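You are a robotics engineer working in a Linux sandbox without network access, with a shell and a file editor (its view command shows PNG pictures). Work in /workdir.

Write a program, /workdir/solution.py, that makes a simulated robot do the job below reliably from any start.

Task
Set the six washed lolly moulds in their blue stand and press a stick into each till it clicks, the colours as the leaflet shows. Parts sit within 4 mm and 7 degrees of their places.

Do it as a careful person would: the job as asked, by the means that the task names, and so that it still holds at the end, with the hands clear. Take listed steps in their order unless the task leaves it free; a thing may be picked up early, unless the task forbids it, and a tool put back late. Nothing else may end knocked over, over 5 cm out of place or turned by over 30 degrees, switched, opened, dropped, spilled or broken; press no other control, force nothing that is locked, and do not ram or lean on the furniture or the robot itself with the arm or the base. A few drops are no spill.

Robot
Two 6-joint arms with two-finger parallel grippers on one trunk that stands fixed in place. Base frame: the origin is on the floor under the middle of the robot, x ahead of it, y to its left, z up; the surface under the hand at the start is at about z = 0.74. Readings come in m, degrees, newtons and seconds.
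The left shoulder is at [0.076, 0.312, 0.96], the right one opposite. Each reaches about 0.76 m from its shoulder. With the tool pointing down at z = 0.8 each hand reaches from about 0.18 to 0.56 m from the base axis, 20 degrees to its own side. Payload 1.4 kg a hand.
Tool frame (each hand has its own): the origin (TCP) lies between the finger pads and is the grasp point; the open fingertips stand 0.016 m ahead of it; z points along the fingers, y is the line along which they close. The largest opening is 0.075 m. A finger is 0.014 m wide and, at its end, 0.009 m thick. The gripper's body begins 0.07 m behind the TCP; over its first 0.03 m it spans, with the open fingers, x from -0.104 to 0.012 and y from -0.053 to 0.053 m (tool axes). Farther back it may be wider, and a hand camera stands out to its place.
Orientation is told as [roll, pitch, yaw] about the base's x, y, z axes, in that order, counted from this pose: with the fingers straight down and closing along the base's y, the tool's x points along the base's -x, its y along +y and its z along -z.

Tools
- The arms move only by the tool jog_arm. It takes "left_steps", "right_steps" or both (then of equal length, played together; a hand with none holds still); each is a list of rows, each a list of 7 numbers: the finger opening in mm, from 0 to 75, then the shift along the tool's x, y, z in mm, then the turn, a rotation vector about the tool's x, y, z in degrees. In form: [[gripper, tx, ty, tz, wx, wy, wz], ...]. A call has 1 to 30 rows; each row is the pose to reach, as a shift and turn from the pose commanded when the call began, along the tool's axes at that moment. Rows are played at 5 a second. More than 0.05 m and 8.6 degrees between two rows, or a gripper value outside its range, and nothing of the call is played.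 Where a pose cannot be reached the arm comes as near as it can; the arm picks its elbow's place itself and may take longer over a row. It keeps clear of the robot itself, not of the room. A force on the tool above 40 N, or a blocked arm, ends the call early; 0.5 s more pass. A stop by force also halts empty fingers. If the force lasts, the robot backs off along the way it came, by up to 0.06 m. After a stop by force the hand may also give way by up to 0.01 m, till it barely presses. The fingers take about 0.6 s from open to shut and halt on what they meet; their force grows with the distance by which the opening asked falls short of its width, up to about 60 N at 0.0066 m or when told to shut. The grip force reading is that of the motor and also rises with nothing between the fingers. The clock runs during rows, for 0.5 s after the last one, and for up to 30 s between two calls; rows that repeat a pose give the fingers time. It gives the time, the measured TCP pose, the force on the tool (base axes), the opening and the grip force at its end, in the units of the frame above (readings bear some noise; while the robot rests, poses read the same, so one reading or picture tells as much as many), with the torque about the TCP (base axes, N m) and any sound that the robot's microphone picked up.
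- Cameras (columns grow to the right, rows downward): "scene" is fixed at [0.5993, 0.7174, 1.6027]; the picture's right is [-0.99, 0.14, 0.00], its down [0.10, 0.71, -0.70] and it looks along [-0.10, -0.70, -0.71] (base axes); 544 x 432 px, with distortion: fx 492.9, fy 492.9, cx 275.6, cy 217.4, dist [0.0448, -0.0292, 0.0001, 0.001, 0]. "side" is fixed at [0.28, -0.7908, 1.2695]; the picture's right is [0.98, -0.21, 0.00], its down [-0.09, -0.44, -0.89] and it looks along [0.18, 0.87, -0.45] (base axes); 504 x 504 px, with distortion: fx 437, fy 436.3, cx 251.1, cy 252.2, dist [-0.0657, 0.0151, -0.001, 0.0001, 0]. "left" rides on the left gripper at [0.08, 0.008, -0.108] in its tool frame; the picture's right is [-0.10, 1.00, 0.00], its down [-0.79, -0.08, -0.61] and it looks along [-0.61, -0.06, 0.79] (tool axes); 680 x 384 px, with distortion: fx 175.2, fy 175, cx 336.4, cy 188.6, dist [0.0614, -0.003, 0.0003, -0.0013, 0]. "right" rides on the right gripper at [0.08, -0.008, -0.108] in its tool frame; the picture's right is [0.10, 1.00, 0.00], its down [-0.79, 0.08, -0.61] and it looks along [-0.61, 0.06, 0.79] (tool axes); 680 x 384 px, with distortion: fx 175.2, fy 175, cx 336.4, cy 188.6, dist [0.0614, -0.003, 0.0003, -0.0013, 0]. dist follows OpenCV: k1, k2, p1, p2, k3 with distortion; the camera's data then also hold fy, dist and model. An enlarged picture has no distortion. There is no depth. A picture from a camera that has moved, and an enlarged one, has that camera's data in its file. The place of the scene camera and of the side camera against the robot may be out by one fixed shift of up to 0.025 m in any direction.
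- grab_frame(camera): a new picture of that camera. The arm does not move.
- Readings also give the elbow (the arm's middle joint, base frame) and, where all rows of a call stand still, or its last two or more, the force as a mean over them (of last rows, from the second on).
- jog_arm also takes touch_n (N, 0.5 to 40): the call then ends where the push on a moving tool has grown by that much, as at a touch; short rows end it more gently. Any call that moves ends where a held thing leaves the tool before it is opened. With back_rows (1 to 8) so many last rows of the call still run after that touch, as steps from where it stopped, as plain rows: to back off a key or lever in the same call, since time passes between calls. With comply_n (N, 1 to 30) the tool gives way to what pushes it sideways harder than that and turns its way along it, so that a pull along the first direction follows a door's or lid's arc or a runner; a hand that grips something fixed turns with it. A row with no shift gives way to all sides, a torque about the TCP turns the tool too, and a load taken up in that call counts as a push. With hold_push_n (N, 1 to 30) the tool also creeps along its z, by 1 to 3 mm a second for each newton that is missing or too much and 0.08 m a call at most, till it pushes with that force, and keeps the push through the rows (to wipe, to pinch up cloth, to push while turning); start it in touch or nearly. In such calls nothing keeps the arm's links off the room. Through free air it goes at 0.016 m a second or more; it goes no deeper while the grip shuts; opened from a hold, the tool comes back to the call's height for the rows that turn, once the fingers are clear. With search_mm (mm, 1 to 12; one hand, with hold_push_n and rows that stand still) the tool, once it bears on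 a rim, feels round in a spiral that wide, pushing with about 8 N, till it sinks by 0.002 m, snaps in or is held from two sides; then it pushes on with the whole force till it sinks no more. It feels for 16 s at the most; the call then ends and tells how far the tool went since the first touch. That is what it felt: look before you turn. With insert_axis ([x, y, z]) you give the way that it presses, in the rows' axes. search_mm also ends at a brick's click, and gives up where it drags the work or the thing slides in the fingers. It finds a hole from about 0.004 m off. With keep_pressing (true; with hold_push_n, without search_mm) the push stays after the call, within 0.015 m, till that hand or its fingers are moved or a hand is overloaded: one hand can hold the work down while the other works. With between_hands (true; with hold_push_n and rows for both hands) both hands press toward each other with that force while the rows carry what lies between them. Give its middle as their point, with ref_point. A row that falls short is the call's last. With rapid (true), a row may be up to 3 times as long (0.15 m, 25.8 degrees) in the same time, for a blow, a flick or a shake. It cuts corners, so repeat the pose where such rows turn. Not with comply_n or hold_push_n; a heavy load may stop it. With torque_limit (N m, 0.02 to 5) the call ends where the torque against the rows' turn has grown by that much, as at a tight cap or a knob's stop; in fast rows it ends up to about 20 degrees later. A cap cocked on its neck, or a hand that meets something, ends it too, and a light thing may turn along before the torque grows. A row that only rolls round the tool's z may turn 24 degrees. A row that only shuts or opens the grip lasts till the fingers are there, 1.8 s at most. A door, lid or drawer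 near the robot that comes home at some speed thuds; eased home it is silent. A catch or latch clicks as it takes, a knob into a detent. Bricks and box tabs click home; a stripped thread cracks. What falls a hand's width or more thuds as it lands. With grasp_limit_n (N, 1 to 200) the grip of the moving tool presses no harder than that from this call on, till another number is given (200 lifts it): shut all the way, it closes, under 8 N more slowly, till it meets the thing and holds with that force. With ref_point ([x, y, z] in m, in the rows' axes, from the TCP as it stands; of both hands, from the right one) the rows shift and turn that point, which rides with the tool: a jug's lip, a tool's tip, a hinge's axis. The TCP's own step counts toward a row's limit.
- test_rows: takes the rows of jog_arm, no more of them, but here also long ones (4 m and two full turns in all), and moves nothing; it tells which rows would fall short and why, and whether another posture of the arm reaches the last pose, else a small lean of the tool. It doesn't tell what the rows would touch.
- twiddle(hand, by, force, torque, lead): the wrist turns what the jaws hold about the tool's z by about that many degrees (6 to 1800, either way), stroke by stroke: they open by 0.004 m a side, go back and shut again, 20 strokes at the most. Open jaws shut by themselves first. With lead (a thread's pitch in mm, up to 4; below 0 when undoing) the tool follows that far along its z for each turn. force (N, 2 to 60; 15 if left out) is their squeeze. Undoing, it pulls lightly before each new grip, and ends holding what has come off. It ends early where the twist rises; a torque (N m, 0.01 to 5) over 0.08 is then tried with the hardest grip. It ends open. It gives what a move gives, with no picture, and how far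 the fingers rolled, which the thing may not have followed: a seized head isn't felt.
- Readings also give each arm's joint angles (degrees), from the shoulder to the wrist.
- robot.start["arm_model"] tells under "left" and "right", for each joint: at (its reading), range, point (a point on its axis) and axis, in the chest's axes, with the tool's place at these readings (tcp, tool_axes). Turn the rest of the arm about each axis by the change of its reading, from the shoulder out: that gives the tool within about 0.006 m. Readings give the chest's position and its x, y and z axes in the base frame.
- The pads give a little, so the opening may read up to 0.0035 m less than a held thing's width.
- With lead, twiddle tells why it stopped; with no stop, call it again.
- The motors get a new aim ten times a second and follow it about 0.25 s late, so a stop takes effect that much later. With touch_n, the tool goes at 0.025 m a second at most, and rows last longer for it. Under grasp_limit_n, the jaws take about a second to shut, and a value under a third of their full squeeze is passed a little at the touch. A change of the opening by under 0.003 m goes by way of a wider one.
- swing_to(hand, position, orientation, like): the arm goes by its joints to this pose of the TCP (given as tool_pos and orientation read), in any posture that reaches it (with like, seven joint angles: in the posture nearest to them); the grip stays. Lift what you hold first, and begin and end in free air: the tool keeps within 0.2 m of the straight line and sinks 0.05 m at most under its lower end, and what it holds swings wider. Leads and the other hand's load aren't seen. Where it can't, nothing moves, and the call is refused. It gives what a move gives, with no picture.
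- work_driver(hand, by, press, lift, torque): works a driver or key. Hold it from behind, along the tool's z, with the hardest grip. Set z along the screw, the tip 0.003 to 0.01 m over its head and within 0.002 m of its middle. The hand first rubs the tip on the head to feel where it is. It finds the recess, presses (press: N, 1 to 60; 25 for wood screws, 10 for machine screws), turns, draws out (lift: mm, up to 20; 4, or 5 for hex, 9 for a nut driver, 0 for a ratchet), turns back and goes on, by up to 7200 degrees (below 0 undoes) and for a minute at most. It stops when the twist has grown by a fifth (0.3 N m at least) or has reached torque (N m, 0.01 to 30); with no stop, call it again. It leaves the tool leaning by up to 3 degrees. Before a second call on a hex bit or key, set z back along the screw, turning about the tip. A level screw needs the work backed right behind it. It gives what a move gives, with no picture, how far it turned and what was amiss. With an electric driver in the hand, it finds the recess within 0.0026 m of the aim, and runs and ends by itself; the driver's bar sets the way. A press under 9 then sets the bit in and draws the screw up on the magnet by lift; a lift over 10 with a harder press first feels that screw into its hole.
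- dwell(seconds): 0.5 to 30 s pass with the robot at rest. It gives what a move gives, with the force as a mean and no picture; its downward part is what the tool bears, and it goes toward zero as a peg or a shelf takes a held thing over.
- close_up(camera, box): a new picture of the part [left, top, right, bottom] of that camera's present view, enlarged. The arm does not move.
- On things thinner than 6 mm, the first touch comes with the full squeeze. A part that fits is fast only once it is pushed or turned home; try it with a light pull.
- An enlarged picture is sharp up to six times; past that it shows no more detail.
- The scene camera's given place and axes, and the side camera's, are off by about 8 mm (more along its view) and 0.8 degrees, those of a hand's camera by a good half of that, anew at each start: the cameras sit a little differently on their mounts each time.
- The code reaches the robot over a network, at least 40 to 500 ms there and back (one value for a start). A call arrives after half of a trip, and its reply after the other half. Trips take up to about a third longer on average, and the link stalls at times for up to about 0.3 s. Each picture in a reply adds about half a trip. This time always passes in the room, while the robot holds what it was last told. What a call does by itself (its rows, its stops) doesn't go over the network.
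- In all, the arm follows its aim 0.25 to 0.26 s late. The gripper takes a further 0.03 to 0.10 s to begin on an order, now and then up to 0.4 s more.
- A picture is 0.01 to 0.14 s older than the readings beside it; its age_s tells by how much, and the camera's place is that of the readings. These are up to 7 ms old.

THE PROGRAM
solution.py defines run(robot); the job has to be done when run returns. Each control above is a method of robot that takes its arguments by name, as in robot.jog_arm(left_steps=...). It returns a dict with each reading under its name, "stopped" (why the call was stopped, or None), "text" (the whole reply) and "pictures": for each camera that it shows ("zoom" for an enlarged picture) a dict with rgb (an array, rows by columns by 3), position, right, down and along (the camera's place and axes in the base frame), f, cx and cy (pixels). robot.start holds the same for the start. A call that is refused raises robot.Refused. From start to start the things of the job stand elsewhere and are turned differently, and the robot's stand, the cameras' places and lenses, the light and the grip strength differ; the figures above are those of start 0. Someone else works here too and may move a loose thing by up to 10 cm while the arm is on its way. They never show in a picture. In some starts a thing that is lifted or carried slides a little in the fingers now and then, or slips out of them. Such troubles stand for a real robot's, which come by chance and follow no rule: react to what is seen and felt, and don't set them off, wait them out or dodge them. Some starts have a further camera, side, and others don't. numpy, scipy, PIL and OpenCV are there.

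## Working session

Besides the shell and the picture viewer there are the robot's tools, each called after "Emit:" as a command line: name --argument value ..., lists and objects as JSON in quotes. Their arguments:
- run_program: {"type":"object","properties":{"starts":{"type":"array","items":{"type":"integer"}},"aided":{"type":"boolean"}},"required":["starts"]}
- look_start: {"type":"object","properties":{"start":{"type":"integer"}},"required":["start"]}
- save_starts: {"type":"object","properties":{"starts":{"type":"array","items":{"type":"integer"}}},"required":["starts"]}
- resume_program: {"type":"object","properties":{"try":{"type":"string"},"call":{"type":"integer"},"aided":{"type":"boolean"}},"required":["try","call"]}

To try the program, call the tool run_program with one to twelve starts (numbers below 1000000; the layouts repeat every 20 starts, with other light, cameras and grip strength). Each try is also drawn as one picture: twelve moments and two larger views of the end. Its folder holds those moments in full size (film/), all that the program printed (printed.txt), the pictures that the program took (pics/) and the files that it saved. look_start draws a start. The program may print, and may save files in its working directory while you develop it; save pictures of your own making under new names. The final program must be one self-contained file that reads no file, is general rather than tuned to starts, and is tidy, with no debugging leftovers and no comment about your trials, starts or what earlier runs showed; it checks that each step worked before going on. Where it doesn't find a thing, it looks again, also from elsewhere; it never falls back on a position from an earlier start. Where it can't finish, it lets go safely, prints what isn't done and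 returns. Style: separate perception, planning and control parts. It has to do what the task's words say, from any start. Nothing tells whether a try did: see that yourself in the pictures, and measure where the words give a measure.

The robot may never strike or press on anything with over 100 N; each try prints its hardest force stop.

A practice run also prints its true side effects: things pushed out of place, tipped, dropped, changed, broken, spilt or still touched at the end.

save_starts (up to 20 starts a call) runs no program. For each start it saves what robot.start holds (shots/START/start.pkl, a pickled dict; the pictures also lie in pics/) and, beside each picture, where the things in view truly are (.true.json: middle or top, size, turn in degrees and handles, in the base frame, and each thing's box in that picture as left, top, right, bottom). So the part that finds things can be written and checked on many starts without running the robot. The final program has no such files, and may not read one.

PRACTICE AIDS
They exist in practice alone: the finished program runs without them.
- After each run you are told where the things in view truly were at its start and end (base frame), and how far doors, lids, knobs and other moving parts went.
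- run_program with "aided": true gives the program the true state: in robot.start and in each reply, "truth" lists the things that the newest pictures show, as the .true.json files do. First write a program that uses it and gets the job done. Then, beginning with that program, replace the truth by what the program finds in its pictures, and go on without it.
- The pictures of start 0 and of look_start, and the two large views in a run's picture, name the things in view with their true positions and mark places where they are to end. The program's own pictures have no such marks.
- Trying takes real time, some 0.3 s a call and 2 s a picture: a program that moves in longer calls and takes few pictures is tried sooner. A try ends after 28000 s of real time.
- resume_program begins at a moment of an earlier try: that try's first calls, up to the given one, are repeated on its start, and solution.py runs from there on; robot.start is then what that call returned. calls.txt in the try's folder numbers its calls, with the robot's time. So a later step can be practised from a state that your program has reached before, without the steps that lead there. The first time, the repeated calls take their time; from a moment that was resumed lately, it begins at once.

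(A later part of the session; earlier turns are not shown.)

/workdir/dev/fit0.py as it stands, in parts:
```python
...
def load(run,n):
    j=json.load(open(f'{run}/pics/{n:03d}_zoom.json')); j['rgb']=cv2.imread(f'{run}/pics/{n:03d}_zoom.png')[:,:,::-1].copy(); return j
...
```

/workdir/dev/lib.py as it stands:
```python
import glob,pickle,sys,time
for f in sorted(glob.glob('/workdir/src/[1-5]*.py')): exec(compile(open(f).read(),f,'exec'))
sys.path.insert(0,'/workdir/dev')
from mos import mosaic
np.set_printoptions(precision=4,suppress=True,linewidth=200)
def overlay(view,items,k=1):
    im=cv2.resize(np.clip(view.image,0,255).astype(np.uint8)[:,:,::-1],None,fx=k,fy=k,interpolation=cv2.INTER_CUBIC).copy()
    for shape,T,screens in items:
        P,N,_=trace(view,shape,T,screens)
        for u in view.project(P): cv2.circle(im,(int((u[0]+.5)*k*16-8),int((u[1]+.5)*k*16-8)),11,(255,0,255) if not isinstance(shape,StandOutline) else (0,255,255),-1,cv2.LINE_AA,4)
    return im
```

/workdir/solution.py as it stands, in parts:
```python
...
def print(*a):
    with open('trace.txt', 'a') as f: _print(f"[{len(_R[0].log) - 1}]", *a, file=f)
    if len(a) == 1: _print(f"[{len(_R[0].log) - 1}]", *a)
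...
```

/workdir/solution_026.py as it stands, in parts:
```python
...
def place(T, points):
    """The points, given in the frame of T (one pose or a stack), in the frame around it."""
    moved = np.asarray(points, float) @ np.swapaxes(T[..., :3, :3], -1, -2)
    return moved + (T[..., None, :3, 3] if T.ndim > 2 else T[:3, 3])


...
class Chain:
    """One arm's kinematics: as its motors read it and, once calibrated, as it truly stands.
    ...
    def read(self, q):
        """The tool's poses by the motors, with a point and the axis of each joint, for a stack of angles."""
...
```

Emit:
run_program --starts '[100,101,102,103,104,105,106,107,108,109]' --aided true

```text
start 100: the program ran to its end; ended at 868 s after 488 calls; force stops 1, the hardest at 40 N; side effects: none; picture: runs/028_start100/film.png
truly, at the start (base frame, m): lolly mould middle [0.583, 0.325, 0.771], turned -90.0 degrees; lolly mould middle [0.583, 0.25, 0.771], turned -90.0 degrees; lolly mould middle [0.583, 0.175, 0.771], turned -90.0 degrees; lolly mould middle [0.413, 0.325, 0.771], turned -90.0 degrees; lolly mould middle [0.413, 0.25, 0.771], turned -90.0 degrees; lolly mould middle [0.413, 0.175, 0.771], turned -90.0 degrees; lolly stick middle [0.405, -0.31, 0.802], turned -90.0 degrees; lolly stick middle [0.405, -0.21, 0.802], turned -90.0 degrees; lolly stick middle [0.485, -0.31, 0.802], turned -90.0 degrees; lolly stick middle [0.565, -0.21, 0.802], turned -90.0 degrees; lolly stick middle [0.565, -0.31, 0.802], turned -90.0 degrees; lolly stick middle [0.485, -0.21, 0.802], turned -90.0 degrees; mould stand middle [0.485, -0.01, 0.783], turned -90.0 degrees; wooden draining board middle [0.505, -0.01, 0.771], turned -90.0 degrees
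truly, at the end (base frame, m): lolly mould middle [0.45, 0.056, 0.803], turned 155.0 degrees; lolly mould middle [0.449, -0.076, 0.803], turned 129.0 degrees; lolly mould middle [0.522, -0.01, 0.803], turned 152.0 degrees; lolly mould middle [0.448, -0.008, 0.803], turned 128.0 degrees; lolly mould middle [0.523, 0.055, 0.803], turned -135.0 degrees; lolly mould middle [0.522, -0.075, 0.803], turned 134.0 degrees; lolly stick middle [0.523, 0.055, 0.838], turned -64.0 degrees; lolly stick middle [0.522, -0.01, 0.838], turned -60.0 degrees; lolly stick middle [0.522, -0.075, 0.838], turned -82.0 degrees; lolly stick middle [0.45, 0.056, 0.838], turned -67.0 degrees; lolly stick middle [0.448, -0.008, 0.838], turned -78.0 degrees; lolly stick middle [0.449, -0.076, 0.838], turned -46.0 degrees
[249] TEST DROP white mould by left at [0.463 0.039 0.924] row 14/22
[249] front left mould: the left arm was stopped: the held thing left the tool (test)
[286] TEST DROP white mould by right at [0.435 0.045 0.911] row 10/21
[286] front left mould: the right arm was stopped: the held thing left the tool (test)
[488] All six moulds stand with their sticks clicked in.

start 101: the program ran to its end; ended at 2033 s after 572 calls; force stops 0; side effects: lolly mould2 on the floor; picture: runs/028_start101/film.png
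truly, at the start (base frame, m): lolly mould middle [0.583, 0.325, 0.771], turned -90.0 degrees; lolly mould middle [0.583, 0.25, 0.771], turned -90.0 degrees; lolly mould middle [0.583, 0.175, 0.771], turned -90.0 degrees; lolly mould middle [0.413, 0.325, 0.771], turned -90.0 degrees; lolly mould middle [0.413, 0.25, 0.771], turned -90.0 degrees; lolly mould middle [0.413, 0.175, 0.771], turned -90.0 degrees; lolly stick middle [0.405, -0.31, 0.802], turned -90.0 degrees; lolly stick middle [0.405, -0.21, 0.802], turned -90.0 degrees; lolly stick middle [0.485, -0.31, 0.802], turned -90.0 degrees; lolly stick middle [0.565, -0.21, 0.802], turned -90.0 degrees; lolly stick middle [0.565, -0.31, 0.802], turned -90.0 degrees; lolly stick middle [0.485, -0.21, 0.802], turned -90.0 degrees; mould stand middle [0.485, -0.01, 0.783], turned -90.0 degrees; wooden draining board middle [0.505, -0.01, 0.771], turned -90.0 degrees
truly, at the end (base frame, m): lolly mould middle [0.449, -0.009, 0.803], turned -146.0 degrees; lolly mould middle [0.523, 0.056, 0.803], turned 140.0 degrees; lolly mould middle [0.224, -0.056, 0.063], turned 45.0 degrees; lolly mould middle [0.449, -0.077, 0.803], turned 144.0 degrees; lolly mould middle [0.521, -0.011, 0.803], turned -140.0 degrees; lolly mould middle [0.521, -0.076, 0.803], turned 136.0 degrees; lolly stick middle [0.523, 0.056, 0.838], turned -31.0 degrees; lolly stick middle [0.521, -0.011, 0.838], turned -100.0 degrees; lolly stick middle [0.521, -0.076, 0.838], turned -79.0 degrees; lolly stick middle [0.565, -0.21, 0.802], turned -90.0 degrees; lolly stick middle [0.449, -0.009, 0.838], turned -77.0 degrees; lolly stick middle [0.449, -0.077, 0.838], turned -65.0 degrees
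[89] TEST DROP white mould by left at [0.414 0.005 0.915] row 20/23
[89] back middle mould: the left arm was stopped: the held thing left the tool (test)
[148] TEST DROP white mould by right at [ 0.495 -0.015  0.934] row 5/12
[148] back middle mould: the right arm was stopped: the held thing left the tool (test)
[301] TEST DROP white mould by right at [ 0.437 -0.016  0.927] row 6/18
[301] front middle mould: the right arm was stopped: the held thing left the tool (test)
[332] front left mould: no hand can get at the white mould
[338] front left mould: no hand can get at the white mould
[344] front left mould: no hand can get at the white mould
[494] front left mould: no loose white mould was found
[527] front left mould: no loose white mould was found
[568] front left mould: no loose white mould was found
[572] Not done: front left mould, front left stick

start 102: the program ran to its end; ended at 843 s after 461 calls; force stops 0; side effects: none; picture: runs/028_start102/film.png
truly, at the start (base frame, m): lolly mould middle [0.583, 0.325, 0.771], turned -90.0 degrees; lolly mould middle [0.583, 0.25, 0.771], turned -90.0 degrees; lolly mould middle [0.583, 0.175, 0.771], turned -90.0 degrees; lolly mould middle [0.413, 0.325, 0.771], turned -90.0 degrees; lolly mould middle [0.413, 0.25, 0.771], turned -90.0 degrees; lolly mould middle [0.413, 0.175, 0.771], turned -90.0 degrees; lolly stick middle [0.405, -0.31, 0.802], turned -90.0 degrees; lolly stick middle [0.405, -0.21, 0.802], turned -90.0 degrees; lolly stick middle [0.485, -0.31, 0.802], turned -90.0 degrees; lolly stick middle [0.565, -0.21, 0.802], turned -90.0 degrees; lolly stick middle [0.565, -0.31, 0.802], turned -90.0 degrees; lolly stick middle [0.485, -0.21, 0.802], turned -90.0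 degrees; mould stand middle [0.485, -0.01, 0.783], turned -90.0 degrees; wooden draining board middle [0.505, -0.01, 0.771], turned -90.0 degrees
truly, at the end (base frame, m): lolly mould middle [0.45, 0.056, 0.803], turned 151.0 degrees; lolly mould middle [0.451, -0.076, 0.803], turned -132.0 degrees; lolly mould middle [0.521, -0.012, 0.803], turned 137.0 degrees; lolly mould middle [0.449, -0.012, 0.803], turned 125.0 degrees; lolly mould middle [0.523, 0.056, 0.803], turned 159.0 degrees; lolly mould middle [0.522, -0.078, 0.803], turned 96.0 degrees; lolly stick middle [0.523, 0.056, 0.838], turned -42.0 degrees; lolly stick middle [0.521, -0.012, 0.838], turned -101.0 degrees; lolly stick middle [0.522, -0.078, 0.838], turned -50.0 degrees; lolly stick middle [0.45, 0.056, 0.838], turned -69.0 degrees; lolly stick middle [0.449, -0.012, 0.838], turned -70.0 degrees; lolly stick middle [0.451, -0.076, 0.838], turned -47.0 degrees
[90] TEST DROP white mould by right at [ 0.423 -0.013  0.942] row 0/15
[90] back right mould: the right arm was stopped: the held thing left the tool (test)
[97] back right mould: the right arm fell short of its goal
[147] TEST DROP white mould by right at [ 0.518 -0.009  0.933] row 15/19
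[147] back middle mould: the right arm was stopped: the held thing left the tool (test)
[164] TEST DROP white mould by left at [0.436 0.206 0.813] row 3/22
[164] back left mould: the left arm was stopped: the held thing left the tool (test)
[461] All six moulds stand with their sticks clicked in.

start 103: the program ran to its end; ended at 908 s after 501 calls; force stops 0; side effects: none; picture: runs/028_start103/film.png
truly, at the start (base frame, m): lolly mould middle [0.583, 0.325, 0.771], turned -90.0 degrees; lolly mould middle [0.583, 0.25, 0.771], turned -90.0 degrees; lolly mould middle [0.583, 0.175, 0.771], turned -90.0 degrees; lolly mould middle [0.413, 0.325, 0.771], turned -90.0 degrees; lolly mould middle [0.413, 0.25, 0.771], turned -90.0 degrees; lolly mould middle [0.413, 0.175, 0.771], turned -90.0 degrees; lolly stick middle [0.405, -0.31, 0.802], turned -90.0 degrees; lolly stick middle [0.405, -0.21, 0.802], turned -90.0 degrees; lolly stick middle [0.485, -0.31, 0.802], turned -90.0 degrees; lolly stick middle [0.565, -0.21, 0.802], turned -90.0 degrees; lolly stick middle [0.565, -0.31, 0.802], turned -90.0 degrees; lolly stick middle [0.485, -0.21, 0.802], turned -90.0 degrees; mould stand middle [0.485, -0.01, 0.783], turned -90.0 degrees; wooden draining board middle [0.505, -0.01, 0.771], turned -90.0 degrees
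truly, at the end (base frame, m): lolly mould middle [0.447, 0.056, 0.803], turned 157.0 degrees; lolly mould middle [0.448, -0.076, 0.803], turned 156.0 degrees; lolly mould middle [0.521, -0.011, 0.803], turned 45.0 degrees; lolly mould middle [0.45, -0.011, 0.803], turned 146.0 degrees; lolly mould middle [0.519, 0.056, 0.803], turned -134.0 degrees; lolly mould middle [0.519, -0.077, 0.803], turned -86.0 degrees; lolly stick middle [0.519, 0.056, 0.838], turned -25.0 degrees; lolly stick middle [0.521, -0.011, 0.838], turned -104.0 degrees; lolly stick middle [0.519, -0.077, 0.838], turned -60.0 degrees; lolly stick middle [0.447, 0.056, 0.838], turned -59.0 degrees; lolly stick middle [0.45, -0.011, 0.838], turned -70.0 degrees; lolly stick middle [0.448, -0.076, 0.838], turned -62.0 degrees
[88] TEST DROP white mould by right at [ 0.487 -0.049  0.907] row 6/11
[88] back right mould: the right arm was stopped: the held thing left the tool (test)
[110] back right mould: the white mould is not seen in the hand
[113] back right mould: the white mould is not seen in the hand
[116] back right mould: the white mould is not seen in the hand
[162] TEST DROP white mould by left at [0.574 0.15  0.835] row 4/21
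[162] back middle mould: the left arm was stopped: the held thing left the tool (test)
[265] TEST DROP white mould by left at [0.558 0.263 0.759] row 0/3
[265] front right mould: the left arm was stopped: the held thing left the tool (test)
[501] All six moulds stand with their sticks clicked in.

start 104: the program ran to its end; ended at 1236 s after 581 calls; force stops 1, the hardest at 42 N; side effects: none; picture: runs/028_start104/film.png
truly, at the start (base frame, m): lolly mould middle [0.583, 0.325, 0.771], turned -90.0 degrees; lolly mould middle [0.583, 0.25, 0.771], turned -90.0 degrees; lolly mould middle [0.583, 0.175, 0.771], turned -90.0 degrees; lolly mould middle [0.413, 0.325, 0.771], turned -90.0 degrees; lolly mould middle [0.413, 0.25, 0.771], turned -90.0 degrees; lolly mould middle [0.413, 0.175, 0.771], turned -90.0 degrees; lolly stick middle [0.405, -0.31, 0.802], turned -90.0 degrees; lolly stick middle [0.405, -0.21, 0.802], turned -90.0 degrees; lolly stick middle [0.485, -0.31, 0.802], turned -90.0 degrees; lolly stick middle [0.565, -0.21, 0.802], turned -90.0 degrees; lolly stick middle [0.565, -0.31, 0.802], turned -90.0 degrees; lolly stick middle [0.485, -0.21, 0.802], turned -90.0 degrees
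truly, at the end (base frame, m): lolly mould middle [0.523, -0.01, 0.803], turned 100.0 degrees; lolly mould middle [0.449, -0.01, 0.803], turned 161.0 degrees; lolly mould middle [0.523, 0.057, 0.803], turned -27.0 degrees; lolly mould middle [0.451, 0.056, 0.803], turned -138.0 degrees; lolly mould middle [0.45, -0.079, 0.803], turned -161.0 degrees; lolly mould middle [0.524, -0.078, 0.803], turned 135.0 degrees; lolly stick middle [0.523, 0.057, 0.838], turned -72.0 degrees; lolly stick middle [0.523, -0.01, 0.838], turned -102.0 degrees; lolly stick middle [0.524, -0.078, 0.838], turned -109.0 degrees; lolly stick middle [0.451, 0.056, 0.838], turned -58.0 degrees; lolly stick middle [0.449, -0.01, 0.838], turned -72.0 degrees; lolly stick middle [0.45, -0.079, 0.838], turned -44.0 degrees
[93] TEST DROP white mould by left at [0.529 0.035 0.911] row 11/23
[93] back middle mould: the left arm was stopped: the held thing left the tool (test)
[117] TEST DROP white mould by left at [0.407 0.008 0.926] row 10/13
[117] back middle mould: the left arm was stopped: the held thing left the tool (test)
[126] back middle mould: the right arm fell short of its goal
[133] back middle mould: the left arm fell short of its goal
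[147] back middle mould: the left arm was stopped: stopped in row 1 (left hand): the force on the tool passed its limit at 42 N (the readings are from after the stop); the commanded pose is now the measured one
[153] back middle mould: the right arm fell short of its goal
[164] back middle mould: the right arm fell short of its goal
[178] back middle mould: the left arm was stopped: stopped in row 3 (left hand): the force on the tool changed by as much as was asked; the commanded pose now lies on the row's line, as far along as the tool got
[185] back middle mould: the left arm fell short of its goal
[192] back middle mould: the left arm fell short of its goal
[201] back left mould: the right arm fell short of its goal
[208] back left mould: the left arm fell short of its goal
[214] back left mould: the right arm fell short of its goal
[243] TEST DROP white mould by right at [0.492 0.064 0.944] row 8/17
[243] back left mould: the right arm was stopped: the held thing left the tool (test)
[264] back left mould: the white mould is not seen in the hand
[425] back left stick: the red stick has slid in the fingers
[581] All six moulds stand with their sticks clicked in.

start 105: the program ran to its end; ended at 1040 s after 519 calls; force stops 0; side effects: none; picture: runs/028_start105/film.png
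truly, at the start (base frame, m): lolly mould middle [0.583, 0.325, 0.771], turned -90.0 degrees; lolly mould middle [0.583, 0.25, 0.771], turned -90.0 degrees; lolly mould middle [0.583, 0.175, 0.771], turned -90.0 degrees; lolly mould middle [0.413, 0.325, 0.771], turned -90.0 degrees; lolly mould middle [0.413, 0.25, 0.771], turned -90.0 degrees; lolly mould middle [0.413, 0.175, 0.771], turned -90.0 degrees; lolly stick middle [0.405, -0.31, 0.802], turned -90.0 degrees; lolly stick middle [0.405, -0.21, 0.802], turned -90.0 degrees; lolly stick middle [0.485, -0.31, 0.802], turned -90.0 degrees; lolly stick middle [0.565, -0.21, 0.802], turned -90.0 degrees; lolly stick middle [0.565, -0.31, 0.802], turned -90.0 degrees; lolly stick middle [0.485, -0.21, 0.802], turned -90.0 degrees
truly, at the end (base frame, m): lolly mould middle [0.449, -0.009, 0.803], turned 143.0 degrees; lolly mould middle [0.52, 0.057, 0.803], turned 137.0 degrees; lolly mould middle [0.519, -0.077, 0.803], turned -165.0 degrees; lolly mould middle [0.448, -0.075, 0.803], turned 135.0 degrees; lolly mould middle [0.522, -0.008, 0.803], turned 165.0 degrees; lolly mould middle [0.447, 0.057, 0.803], turned -41.0 degrees; lolly stick middle [0.52, 0.057, 0.838], turned -65.0 degrees; lolly stick middle [0.522, -0.008, 0.838], turned -90.0 degrees; lolly stick middle [0.519, -0.077, 0.838], turned -78.0 degrees; lolly stick middle [0.447, 0.057, 0.838], turned -63.0 degrees; lolly stick middle [0.449, -0.009, 0.838], turned -74.0 degrees; lolly stick middle [0.448, -0.075, 0.838], turned -44.0 degrees
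[72] TEST DROP white mould by left at [0.408 0.036 0.886] row 20/23
[72] back right mould: the left arm was stopped: the held thing left the tool (test)
[88] back right mould: the right arm fell short of its goal
[122] TEST DROP white mould by right at [0.458 0.074 0.931] row 0/26
[122] back right mould: the right arm was stopped: the held thing left the tool (test)
[132] back right mould: no hand can get at the white mould
[181] TEST DROP white mould by left at [0.407 0.235 0.793] row 2/22
[181] back middle mould: the left arm was stopped: the held thing left the tool (test)
[519] All six moulds stand with their sticks clicked in.

start 106: the program ran to its end; ended at 763 s after 423 calls; force stops 0; side effects: none; picture: runs/028_start106/film.png
truly, at the start (base frame, m): lolly mould middle [0.583, 0.325, 0.771], turned -90.0 degrees; lolly mould middle [0.583, 0.25, 0.771], turned -90.0 degrees; lolly mould middle [0.583, 0.175, 0.771], turned -90.0 degrees; lolly mould middle [0.413, 0.325, 0.771], turned -90.0 degrees; lolly mould middle [0.413, 0.25, 0.771], turned -90.0 degrees; lolly mould middle [0.413, 0.175, 0.771], turned -90.0 degrees; lolly stick middle [0.405, -0.31, 0.802], turned -90.0 degrees; lolly stick middle [0.405, -0.21, 0.802], turned -90.0 degrees; lolly stick middle [0.485, -0.31, 0.802], turned -90.0 degrees; lolly stick middle [0.565, -0.21, 0.802], turned -90.0 degrees; lolly stick middle [0.565, -0.31, 0.802], turned -90.0 degrees; lolly stick middle [0.485, -0.21, 0.802], turned -90.0 degrees
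truly, at the end (base frame, m): lolly mould middle [0.448, 0.057, 0.803], turned 141.0 degrees; lolly mould middle [0.448, -0.078, 0.803], turned 146.0 degrees; lolly mould middle [0.519, -0.009, 0.803], turned 151.0 degrees; lolly mould middle [0.45, -0.011, 0.803], turned 85.0 degrees; lolly mould middle [0.519, 0.055, 0.803], turned -133.0 degrees; lolly mould middle [0.52, -0.078, 0.803], turned -149.0 degrees; lolly stick middle [0.519, 0.055, 0.838], turned -28.0 degrees; lolly stick middle [0.519, -0.009, 0.838], turned -100.0 degrees; lolly stick middle [0.52, -0.078, 0.838], turned -76.0 degrees; lolly stick middle [0.448, 0.057, 0.838], turned -65.0 degrees; lolly stick middle [0.45, -0.011, 0.838], turned -64.0 degrees; lolly stick middle [0.448, -0.078, 0.838], turned -42.0 degrees
[203] TEST DROP white mould by left at [0.453 0.103 0.884] row 11/22
[203] front middle mould: the left arm was stopped: the held thing left the tool (test)
[423] All six moulds stand with their sticks clicked in.

start 107: the program ran to its end; ended at 1022 s after 490 calls; force stops 0; side effects: none; picture: runs/028_start107/film.png
truly, at the start (base frame, m): lolly mould middle [0.583, 0.325, 0.771], turned -90.0 degrees; lolly mould middle [0.583, 0.25, 0.771], turned -90.0 degrees; lolly mould middle [0.583, 0.175, 0.771], turned -90.0 degrees; lolly mould middle [0.413, 0.325, 0.771], turned -90.0 degrees; lolly mould middle [0.413, 0.25, 0.771], turned -90.0 degrees; lolly mould middle [0.413, 0.175, 0.771], turned -90.0 degrees; lolly stick middle [0.405, -0.31, 0.802], turned -90.0 degrees; lolly stick middle [0.405, -0.21, 0.802], turned -90.0 degrees; lolly stick middle [0.485, -0.31, 0.802], turned -90.0 degrees; lolly stick middle [0.565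, -0.21, 0.802], turned -90.0 degrees; lolly stick middle [0.565, -0.31, 0.802], turned -90.0 degrees; lolly stick middle [0.485, -0.21, 0.802], turned -90.0 degrees; mould stand middle [0.485, -0.01, 0.783], turned -90.0 degrees; wooden draining board middle [0.505, -0.01, 0.771], turned -90.0 degrees
truly, at the end (base frame, m): lolly mould middle [0.45, 0.057, 0.803], turned 155.0 degrees; lolly mould middle [0.447, -0.076, 0.803], turned -142.0 degrees; lolly mould middle [0.521, -0.008, 0.803], turned 143.0 degrees; lolly mould middle [0.45, -0.008, 0.803], turned -67.0 degrees; lolly mould middle [0.522, 0.057, 0.803], turned -98.0 degrees; lolly mould middle [0.522, -0.075, 0.803], turned -90.0 degrees; lolly stick middle [0.522, 0.057, 0.838], turned -37.0 degrees; lolly stick middle [0.521, -0.008, 0.838], turned -89.0 degrees; lolly stick middle [0.522, -0.075, 0.838], turned -54.0 degrees; lolly stick middle [0.45, 0.057, 0.838], turned -63.0 degrees; lolly stick middle [0.45, -0.008, 0.838], turned -69.0 degrees; lolly stick middle [0.447, -0.076, 0.838], turned -70.0 degrees
[81] TEST DROP white mould by right at [ 0.481 -0.037  0.911] row 7/16
[81] back right mould: the right arm was stopped: the held thing left the tool (test)
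[158] TEST DROP white mould by left at [0.442 0.076 0.879] row 11/22
[158] back left mould: the left arm was stopped: the held thing left the tool (test)
[266] TEST DROP white mould by right at [ 0.414 -0.007  0.92 ] row 1/18
[266] front middle mould: the right arm was stopped: the held thing left the tool (test)
[280] front middle mould: the white mould is not where it was expected
[291] front middle mould: the right arm was stopped: stopped in row 3 (right hand): the force on the tool changed by as much as was asked; the commanded pose now lies on the row's line, as far along as the tool got
[490] All six moulds stand with their sticks clicked in.

start 108: the program ran to its end; ended at 940 s after 494 calls; force stops 0; side effects: none; picture: runs/028_start108/film.png
truly, at the start (base frame, m): lolly mould middle [0.583, 0.325, 0.771], turned -90.0 degrees; lolly mould middle [0.583, 0.25, 0.771], turned -90.0 degrees; lolly mould middle [0.583, 0.175, 0.771], turned -90.0 degrees; lolly mould middle [0.413, 0.325, 0.771], turned -90.0 degrees; lolly mould middle [0.413, 0.25, 0.771], turned -90.0 degrees; lolly mould middle [0.413, 0.175, 0.771], turned -90.0 degrees; lolly stick middle [0.405, -0.31, 0.802], turned -90.0 degrees; lolly stick middle [0.405, -0.21, 0.802], turned -90.0 degrees; lolly stick middle [0.485, -0.31, 0.802], turned -90.0 degrees; lolly stick middle [0.565, -0.21, 0.802], turned -90.0 degrees; lolly stick middle [0.565, -0.31, 0.802], turned -90.0 degrees; lolly stick middle [0.485, -0.21, 0.802], turned -90.0 degrees
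truly, at the end (base frame, m): lolly mould middle [0.448, 0.058, 0.803], turned 133.0 degrees; lolly mould middle [0.449, -0.075, 0.803], turned 135.0 degrees; lolly mould middle [0.522, -0.008, 0.803], turned -176.0 degrees; lolly mould middle [0.45, -0.008, 0.803], turned 165.0 degrees; lolly mould middle [0.522, 0.059, 0.803], turned -112.0 degrees; lolly mould middle [0.522, -0.076, 0.803], turned 131.0 degrees; lolly stick middle [0.522, 0.059, 0.838], turned -32.0 degrees; lolly stick middle [0.522, -0.008, 0.838], turned -104.0 degrees; lolly stick middle [0.522, -0.076, 0.838], turned -51.0 degrees; lolly stick middle [0.448, 0.058, 0.838], turned -52.0 degrees; lolly stick middle [0.45, -0.008, 0.838], turned -68.0 degrees; lolly stick middle [0.449, -0.075, 0.838], turned -64.0 degrees
[117] TEST DROP white mould by right at [ 0.42  -0.001  0.922] row 1/14
[117] back middle mould: the right arm was stopped: the held thing left the tool (test)
[139] TEST DROP white mould by right at [ 0.421 -0.034  0.856] row 2/3
[139] back middle mould: the right arm was stopped: the held thing left the tool (test)
[148] back middle mould: the right arm fell short of its goal
[154] back middle mould: the right arm fell short of its goal
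[173] TEST DROP white mould by left at [0.439 0.01  0.891] row 7/14
[173] back middle mould: the left arm was stopped: the held thing left the tool (test)
[494] All six moulds stand with their sticks clicked in.

start 109: the program ran to its end; ended at 828 s after 451 calls; force stops 0; side effects: none; picture: runs/028_start109/film.png
truly, at the start (base frame, m): lolly mould middle [0.583, 0.325, 0.771], turned -90.0 degrees; lolly mould middle [0.583, 0.25, 0.771], turned -90.0 degrees; lolly mould middle [0.583, 0.175, 0.771], turned -90.0 degrees; lolly mould middle [0.413, 0.325, 0.771], turned -90.0 degrees; lolly mould middle [0.413, 0.25, 0.771], turned -90.0 degrees; lolly mould middle [0.413, 0.175, 0.771], turned -90.0 degrees; lolly stick middle [0.405, -0.31, 0.802], turned -90.0 degrees; lolly stick middle [0.405, -0.21, 0.802], turned -90.0 degrees; lolly stick middle [0.485, -0.31, 0.802], turned -90.0 degrees; lolly stick middle [0.565, -0.21, 0.802], turned -90.0 degrees; lolly stick middle [0.565, -0.31, 0.802], turned -90.0 degrees; lolly stick middle [0.485, -0.21, 0.802], turned -90.0 degrees
truly, at the end (base frame, m): lolly mould middle [0.449, 0.057, 0.803], turned 147.0 degrees; lolly mould middle [0.448, -0.076, 0.803], turned 122.0 degrees; lolly mould middle [0.52, -0.009, 0.803], turned 138.0 degrees; lolly mould middle [0.45, -0.01, 0.803], turned 154.0 degrees; lolly mould middle [0.521, 0.055, 0.803], turned -134.0 degrees; lolly mould middle [0.521, -0.078, 0.803], turned 145.0 degrees; lolly stick middle [0.521, 0.055, 0.838], turned -81.0 degrees; lolly stick middle [0.52, -0.009, 0.838], turned -97.0 degrees; lolly stick middle [0.521, -0.078, 0.838], turned -73.0 degrees; lolly stick middle [0.449, 0.057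, 0.838], turned -61.0 degrees; lolly stick middle [0.45, -0.01, 0.838], turned -67.0 degrees; lolly stick middle [0.448, -0.076, 0.838], turned -72.0 degrees
[55] TEST DROP white mould by left at [0.409 0.17  0.829] row 0/23
[55] back right mould: the left arm was stopped: the held thing left the tool (test)
[143] TEST DROP white mould by left at [0.409 0.238 0.809] row 0/22
[143] back left mould: the left arm was stopped: the held thing left the tool (test)
[163] TEST DROP white mould by left at [0.402 0.25  0.801] row 1/3
[163] back left mould: the left arm was stopped: the held thing left the tool (test)
[451] All six moulds stand with their sticks clicked in.
```

```bash
cd /workdir; cp solution_026.py solution.py; cat > dev/short.py <<'P'
import sys,pickle,re,numpy as np
for d in sys.argv[1:]:
    log=pickle.load(open(d+'/log.pkl','rb'))
    for i,(n,k,r) in enumerate(log):
        if n=='jog_arm' and 'out of reach' in r.get('text',''):
            side='left' if 'left_steps' in k else 'right'
            t=[l for l in r['text'].split('\n') if 'out of reach' in l][0]
            print(d[-3:],i,side,len(k[side+'_steps']),r[side+'_tool_pos'],r[side+'_joint angles'],t[:230])
P
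python3 dev/short.py runs/028_start10[2458] | cut -c1-330
```

```text
102 97 right 19 [0.3084, -0.0233, 0.8236] [70.1, 34.5, 0.0, 114.6, 30.0, 129.4, -83.5] right hand out of reach, approached as far as the arm can: row 16 (row 16: the arm would meet the robot's body; short by 0.003 m and 2.0 degrees)
104 126 right 30 [0.3107, -0.0093, 0.819] [70.6, 35.7, 0.0, 114.0, 27.3, 129.6, -88.7] right hand out of reach, approached as far as the arm can: row 29 (row 29: the arm would meet the robot's body; short by 0.004 m and 4.0 degrees)
104 133 left 22 [0.3182, -0.0256, 0.859] [59.6, 14.3, 0.0, 130.5, -9.0, 119.1, 36.1] left hand out of reach, approached as far as the arm can: row 18 (row 18: the arm would meet the robot's body; short by 0.01 m and 1.0 degrees)
104 153 right 25 [0.3108, -0.0143, 0.845] [68.3, 20.1, 0.0, 134.2, -0.7, 123.1, -94.7] right hand out of reach, approached as far as the arm can: row 22 (row 22: the arm would meet the robot's body; short by 0.007 m and 1.0 degrees)
104 161 right 1 [0.3116, -0.0097, 0.8189] [70.4, 34.8, 0.0, 116.0, 25.9, 129.7, -96.9] right hand out of reach, approached as far as the arm can: row 1 (row 1: the arm would meet the robot's body; short by 0.006 m and 0.0 degrees)
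104 163 right 1 [0.3116, -0.0098, 0.8188] [70.4, 34.8, 0.0, 116.0, 25.9, 129.7, -96.9] right hand out of reach, approached as far as the arm can: row 1 (row 1: the arm would meet the robot's body; short by 0.006 m and 0.0 degrees)
104 164 right 3 [0.3116, -0.0098, 0.8188] [70.4, 34.8, 0.0, 116.0, 25.9, 129.7, -96.9] right hand out of reach, approached as far as the arm can: row 1 (row 1: the arm would meet the robot's body; short by 0.013 m and 0.0 degrees)
104 185 left 22 [0.3115, -0.0126, 0.866] [52.8, 7.6, 0.0, 144.6, -27.0, 103.7, 41.4] left hand out of reach, approached as far as the arm can: row 18 (row 18: the arm would meet the robot's body; short by 0.008 m and 1.0 degrees)
104 192 left 23 [0.2899, -0.0454, 0.8576] [69.2, 23.0, 0.0, 114.5, 13.8, 132.1, 35.0] left hand out of reach, approached as far as the arm can: row 20 (row 20: the arm would meet the robot's body; short by 0.014 m and 2.0 degrees)
104 198 right 1 [0.3111, -0.0103, 0.8188] [70.3, 34.8, 0.0, 115.4, 26.9, 129.0, -95.1] right hand out of reach, approached as far as the arm can: row 1 (row 1: the arm would meet the robot's body; short by 0.005 m and 2.0 degrees)
104 200 right 1 [0.311, -0.0103, 0.8188] [70.3, 34.8, 0.0, 115.4, 26.9, 129.0, -95.1] right hand out of reach, approached as far as the arm can: row 1 (row 1: the arm would meet the robot's body; short by 0.005 m and 2.0 degrees)
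104 201 right 3 [0.311, -0.0103, 0.8188] [70.3, 34.8, 0.0, 115.4, 26.9, 129.0, -95.1] right hand out of reach, approached as far as the arm can: row 1 (row 1: the arm would meet the robot's body; short by 0.015 m and 1.0 degrees)
104 208 left 22 [0.3002, -0.0358, 0.8601] [62.1, 13.9, 0.0, 129.4, -5.7, 118.3, 37.4] left hand out of reach, approached as far as the arm can: row 19 (row 19: the arm would meet the robot's body; short by 0.015 m and 2.0 degrees)
104 214 right 30 [0.3083, -0.0255, 0.8241] [67.4, 23.1, 0.0, 132.3, 3.1, 121.2, -87.9] right hand out of reach, approached as far as the arm can: row 27 (row 27: the arm would meet the robot's body; short by 0.004 m and 5.0 degrees)
105 88 right 19 [0.2819, -0.0366, 0.8438] [65.4, 27.4, 0.0, 108.2, 45.2, 109.5, -61.0] right hand out of reach, approached as far as the arm can: row 10 (row 10: the arm would meet the robot's body; short by 0.009 m and 5.0 degrees)
108 148 right 30 [0.3092, -0.049, 0.8283] [67.6, 27.8, 0.0, 123.1, 23.6, 126.8, -83.0] right hand out of reach, approached as far as the arm can: row 25 (row 25: the arm would meet the robot's body; short by 0.004 m and 5.0 degrees)
108 154 right 16 [0.3112, -0.0411, 0.8426] [65.6, 16.1, 0.0, 139.1, -0.9, 120.4, -96.5] right hand out of reach, approached as far as the arm can: row 12 (row 12: the arm would meet the robot's body; short by 0.009 m and 3.0 degrees)
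```

```bash
cd /workdir; grep -E "^\[(30[0-9]|31[0-9]|32[0-9]|33[0-9]|34[0-9]|48[0-9])\]" runs/028_start101/trace.txt | grep -E "found|DROP|pick|mould:" | cut -c1-160; cat > dev/mtrack.py <<'P'
import sys,pickle,numpy as np
d,lo,hi=sys.argv[1],int(sys.argv[2]),int(sys.argv[3])
log=pickle.load(open(d+'/log.pkl','rb')); last=None
for i,(n,k,r) in enumerate(log):
    if lo<=i<=hi and 'truth' in r:
        s=[tuple(np.round(t.get('middle',t.get('top')),3).tolist()) for t in r['truth'] if 'lolly mould' in str(t.get('name',t.get('what','')))]
        s=[p for p in s if abs(p[2]-0.803)>0.002 and not (abs(p[2]-.771)<.001 and p[1]>.17)]
        if s!=last: print(i,r.get('time_s'),s)
        last=s
P
python3 dev/mtrack.py runs/028_start101 300 500 | head -20; echo; grep -E "^\[(9[0-9]|10[0-9]|11[0-9]|12[0-9])\]" runs/028_start103/trace.txt | grep -E "found|DROP|pick|mould:|held|sight|grip" | cut -c1-160;  dev/py dev/show.py runs/028_start103 99 110 113
```

```text
[301] TEST DROP white mould by right at [ 0.437 -0.016  0.927] row 6/18
[301] front middle mould: the right arm was stopped: the held thing left the tool (test)
[305] found white mould [0.415 0.048 0.781] [-0.174  0.41  -0.895] False
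[307] found white mould [ 0.419 -0.026  0.839] [-0.154 -0.975  0.157] False
[309] pick white mould left [ 0.611  0.301 -0.733  0.414 -0.056  0.852]
[332] front left mould: no hand can get at the white mould
[338] front left mould: no hand can get at the white mould
[344] front left mould: no hand can get at the white mould
[347] pick purple stick right [ 0.411  0.11  -0.905  0.477 -0.323  0.84 ]

[93] found white mould [ 0.521 -0.079  0.831] [ 0.46  -0.887  0.044] False
[97] pick white mould right [-0.063  0.467 -0.882  0.507 -0.089  0.82 ]
[99] sight white mould 0.93 1.0 [ 2.4 -0.7 -0.3  0.7  0.4  0.4]
[107] grip 0.0343 0.0354 [3.2 0.2 1.1] [-1.1  0.1  0.5  0.5  1.  -0.1]
[110] held white mould 0.56 0.81 [-5.7 -1.8 -1.   2.1 -0.4  0. ]
[110] back right mould: the white mould is not seen in the hand
[113] held white mould 0.53 0.81 [-5.6 -2.1 -1.1  1.9  0.3  0. ]
[113] back right mould: the white mould is not seen in the hand
[116] held white mould 0.5 0.81 [-6.3 -2.3 -0.6  1.9  0.4  0. ]
[116] back right mould: the white mould is not seen in the hand
[126] found white mould [0.457 0.154 0.808] [-0.009  0.017  1.   ] False
[128] pick white mould right [ 0.388  0.409 -0.826  0.441  0.167  0.809]Traceback (most recent call last):
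  File "/workdir/dev/mtrack.py", line 6, in <module>
    s=[tuple(np.round(t.get('middle',t.get('top')),3).tolist()) for t in r['truth'] if 'lolly mould' in str(t.get('name',t.get('what','')))]
             ~~~~~~~~^^^^^^^^^^^^^^^^^^^^^^^^^^^^^^^^
    return _wrapfunc(a, 'round', decimals=decimals, out=out)
    return _wrapit(obj, method, *args, **kwds)
    result = getattr(arr, method)(*args, **kwds)
TypeError: unsupported operand type(s) for *: 'NoneType' and 'float'
```

View /workdir/view/a.png

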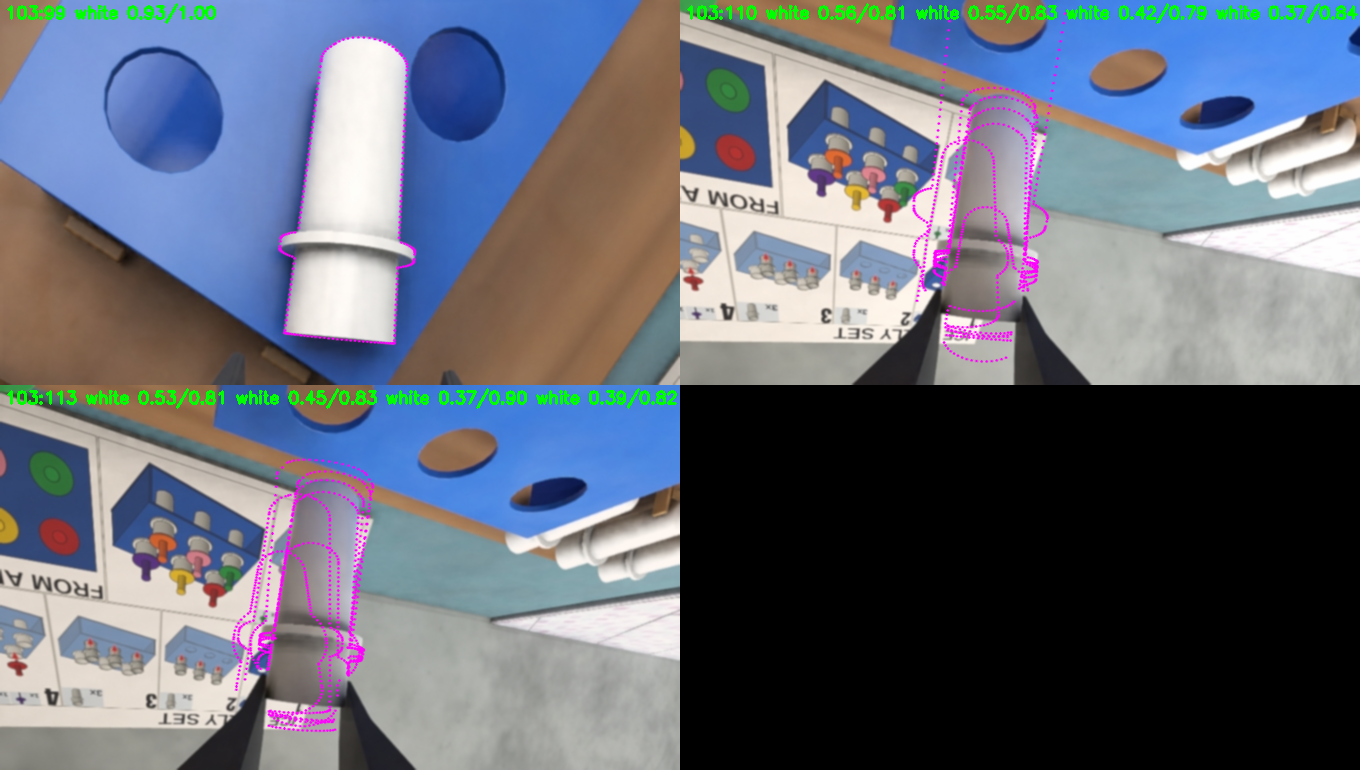

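```bash
cd /workdir; python3 - <<'P'
import pickle
log=pickle.load(open('runs/028_start101/log.pkl','rb'))
print(str(log[305][2]['truth'][0])[:300])
P
grep -E "found" runs/028_start101/trace.txt | tail -8 | cut -c1-160; dev/py dev/show.py runs/028_start101 305 307 309 332 338 344
```

```text
{'name': 'lolly mould', 'centre': [0.419, -0.012, 0.835], 'size': [0.043, 0.043, 0.085], 'yaw': 175.0, 'tilt': 81, 'foot_top_z': [0.802, 0.868]}
[39] found pink stick [ 0.568 -0.312  0.809] [0.001 0.006 1.   ] True
[152] found white mould [0.475 0.02  0.873] [-0.011 -0.003  1.   ] False
[305] found white mould [0.415 0.048 0.781] [-0.174  0.41  -0.895] False
[307] found white mould [ 0.419 -0.026  0.839] [-0.154 -0.975  0.157] False
[494] front left mould: no loose white mould was found
[527] front left mould: no loose white mould was found
[537] found white mould [ 0.712 -0.064  0.769] [0.131 0.982 0.133] False
[568] front left mould: no loose white mould was found
```

View /workdir/view/a.png

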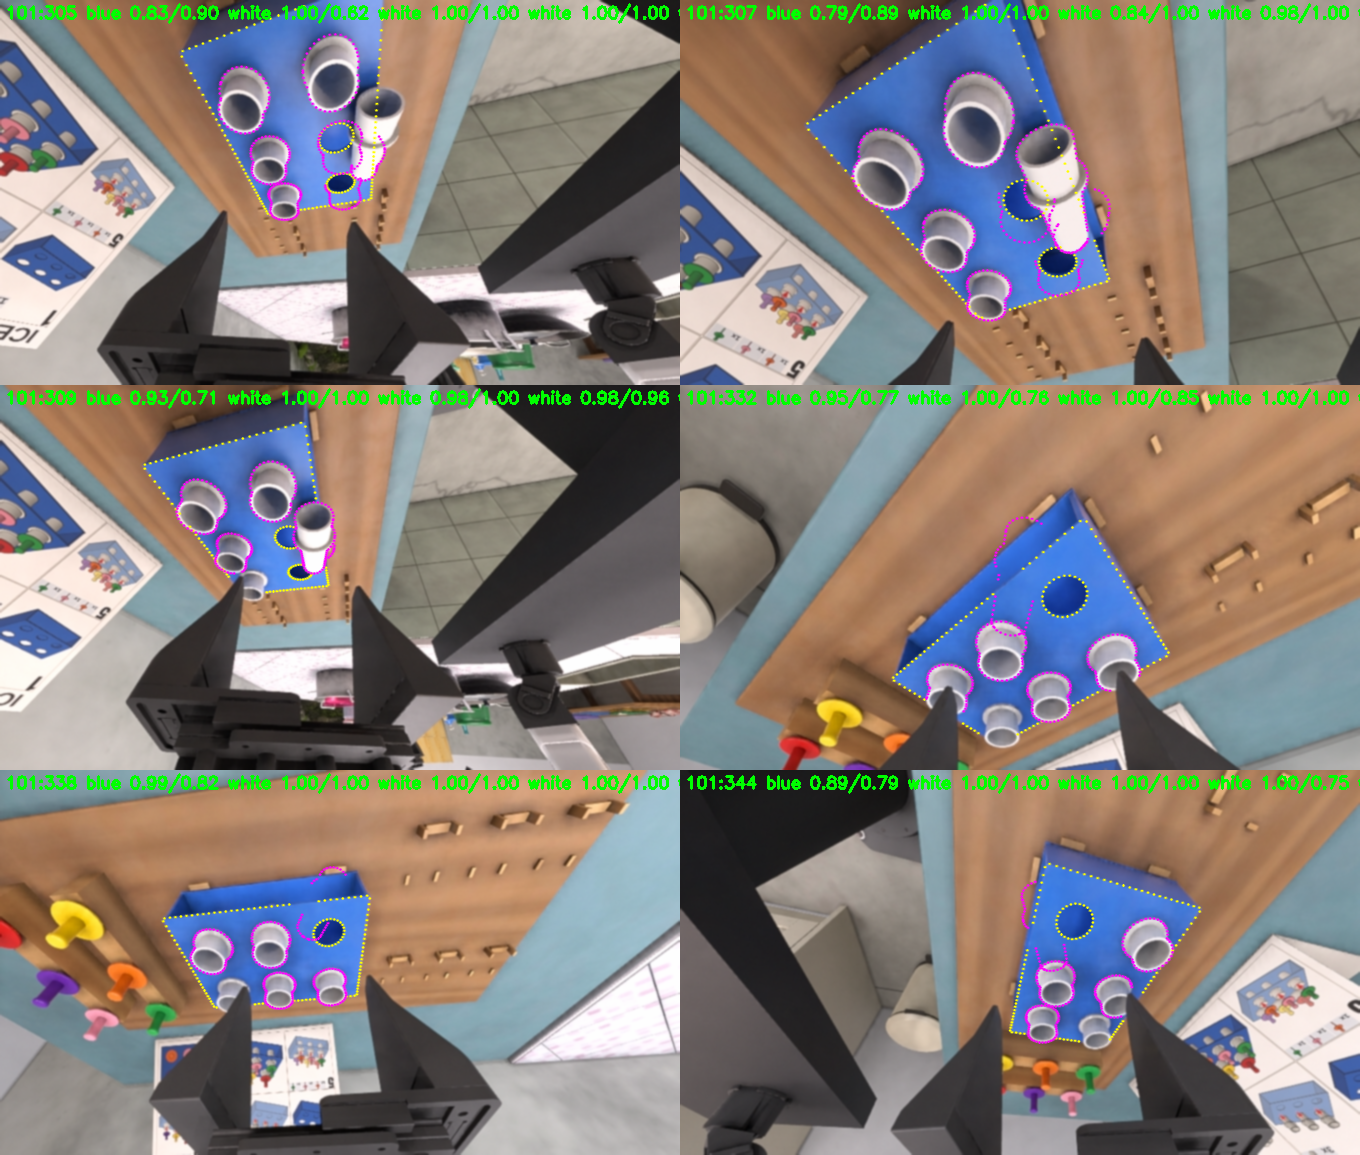

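```bash
cd /workdir; cat dev/py; cat > dev/body.py <<'P'
import sys,pickle,glob,numpy as np
sys.path.insert(0,'/workdir')
import solution_026 as S
np.set_printoptions(precision=3,suppress=True,linewidth=200)
for d in sorted(glob.glob('runs/0[12]*_start*')):
    try: log=pickle.load(open(d+'/log.pkl','rb'))
    except Exception: continue
    start=log[0][2]
    for i,(n,k,r) in enumerate(log):
        if n=='jog_arm' and "robot's body" in r.get('text','') and len(k.get('left_steps',k.get('right_steps')))<=3:
            side='left' if 'left_steps' in k else 'right'
            ch=S.Chain(start,side); q=S.DEG*np.array(r[side+'_joint angles'])[ch.used]
            T,pts,ax=ch.read(q[None]); T=T[0]
            print(d[-12:],i,side,'tcp',T[:3,3],'foot',pts[0,0],'wrist',pts[0,3],pts[0,4])
            for b in S.PALM:
                c=S.place(T,b.corners); print('    minx',c[c[:,0].argmin()],'minz',c[c[:,2].argmin()])
P
dev/py dev/body.py | head -24
echo; cat runs/02[58]_*/trace.txt runs/01[67]_*/trace.txt | awk '$2=="check" && $6>0.15 && $6<=0.7 {b=int($5*10); h[b]++} END{for(i=0;i<=10;i++) printf "%.1f:%d ", i/10, h[i]; print ""}'; grep -E "^\[(332|338|344)\] check" runs/028_start101/trace.txt | awk '$5<0.6' | cut -c1-60; grep -E "check" runs/02[58]_*/trace.txt runs/01[67]_*/trace.txt | awk '$6>0.15 && $6<=0.7 && $5<0.4' | cut -c6-75 | grep -v start101 | head -20
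```

```text
#!/bin/bash
cd /workdir
export OMP_NUM_THREADS=1 OPENBLAS_NUM_THREADS=1 MALLOC_TRIM_THRESHOLD_=1000000000 MALLOC_MMAP_THRESHOLD_=1000000000 PYTHONPATH=/workdir/dev:$PYTHONPATH
rm -f view/a.png; exec python3 "$@"
028_start104 161 right tcp [ 0.312 -0.01   0.819] foot [ 0.06  -0.3    0.919] wrist [0.175 0.023 0.992] [0.19  0.064 0.921]
    minx [ 0.159 -0.025  0.83 ] minz [0.204 0.072 0.805]
    minx [0.157 0.012 0.885] minz [0.189 0.022 0.843]
    minx [0.059 0.022 0.96 ] minz [0.134 0.037 0.861]
    minx [0.216 0.009 0.92 ] minz [0.232 0.021 0.905]
028_start104 163 right tcp [ 0.312 -0.01   0.819] foot [ 0.06  -0.3    0.919] wrist [0.175 0.023 0.992] [0.19  0.064 0.921]
    minx [ 0.159 -0.025  0.83 ] minz [0.204 0.072 0.805]
    minx [0.157 0.012 0.885] minz [0.189 0.022 0.843]
    minx [0.059 0.022 0.96 ] minz [0.134 0.037 0.861]
    minx [0.216 0.009 0.92 ] minz [0.232 0.021 0.905]
028_start104 164 right tcp [ 0.312 -0.01   0.819] foot [ 0.06  -0.3    0.919] wrist [0.175 0.023 0.992] [0.19  0.064 0.921]
    minx [ 0.159 -0.025  0.83 ] minz [0.204 0.072 0.805]
    minx [0.157 0.012 0.885] minz [0.189 0.022 0.843]
    minx [0.059 0.022 0.96 ] minz [0.134 0.037 0.861]
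    minx [0.216 0.009 0.92 ] minz [0.232 0.021 0.905]
028_start104 198 right tcp [ 0.311 -0.01   0.819] foot [ 0.06  -0.3    0.919] wrist [0.176 0.025 0.994] [0.191 0.065 0.922]
    minx [ 0.158 -0.022  0.831] minz [0.205 0.075 0.807]
    minx [0.158 0.014 0.887] minz [0.189 0.024 0.845]
    minx [0.06  0.025 0.963] minz [0.135 0.04  0.864]
    minx [0.217 0.009 0.921] minz [0.233 0.021 0.906]
028_start104 200 right tcp [ 0.311 -0.01   0.819] foot [ 0.06  -0.3    0.919] wrist [0.176 0.025 0.994] [0.191 0.065 0.922]
    minx [ 0.158 -0.022  0.831] minz [0.205 0.075 0.807]
    minx [0.158 0.014 0.887] minz [0.189 0.024 0.845]
    minx [0.06  0.025 0.963] minz [0.135 0.04  0.864]

0.0:6 0.1:1 0.2:4 0.3:2 0.4:1 0.5:12 0.6:5 0.7:9 0.8:34 0.9:63 1.0:126 
[332] check white mould 0.31 0.67 [ 3.9 -8.2  6.9  1.3  1.1 
[338] check white mould 0.25 0.51 [ 8.9  9.6  3.3 -0.6 -1.7 
[344] check white mould 0.44 0.58 [ 7.8 -7.4  5.8 -1.1  5.  
028_start105/trace.txt:[518] check white mould 0.0 0.18 [-0.2  0.1 -0.
028_start107/trace.txt:[274] check white mould 0.37 0.63 [ 3.8 -8.5  2
017_start105/trace.txt:[390] check white mould 0.0 0.2 [-0.4  0.8 -0.9
```

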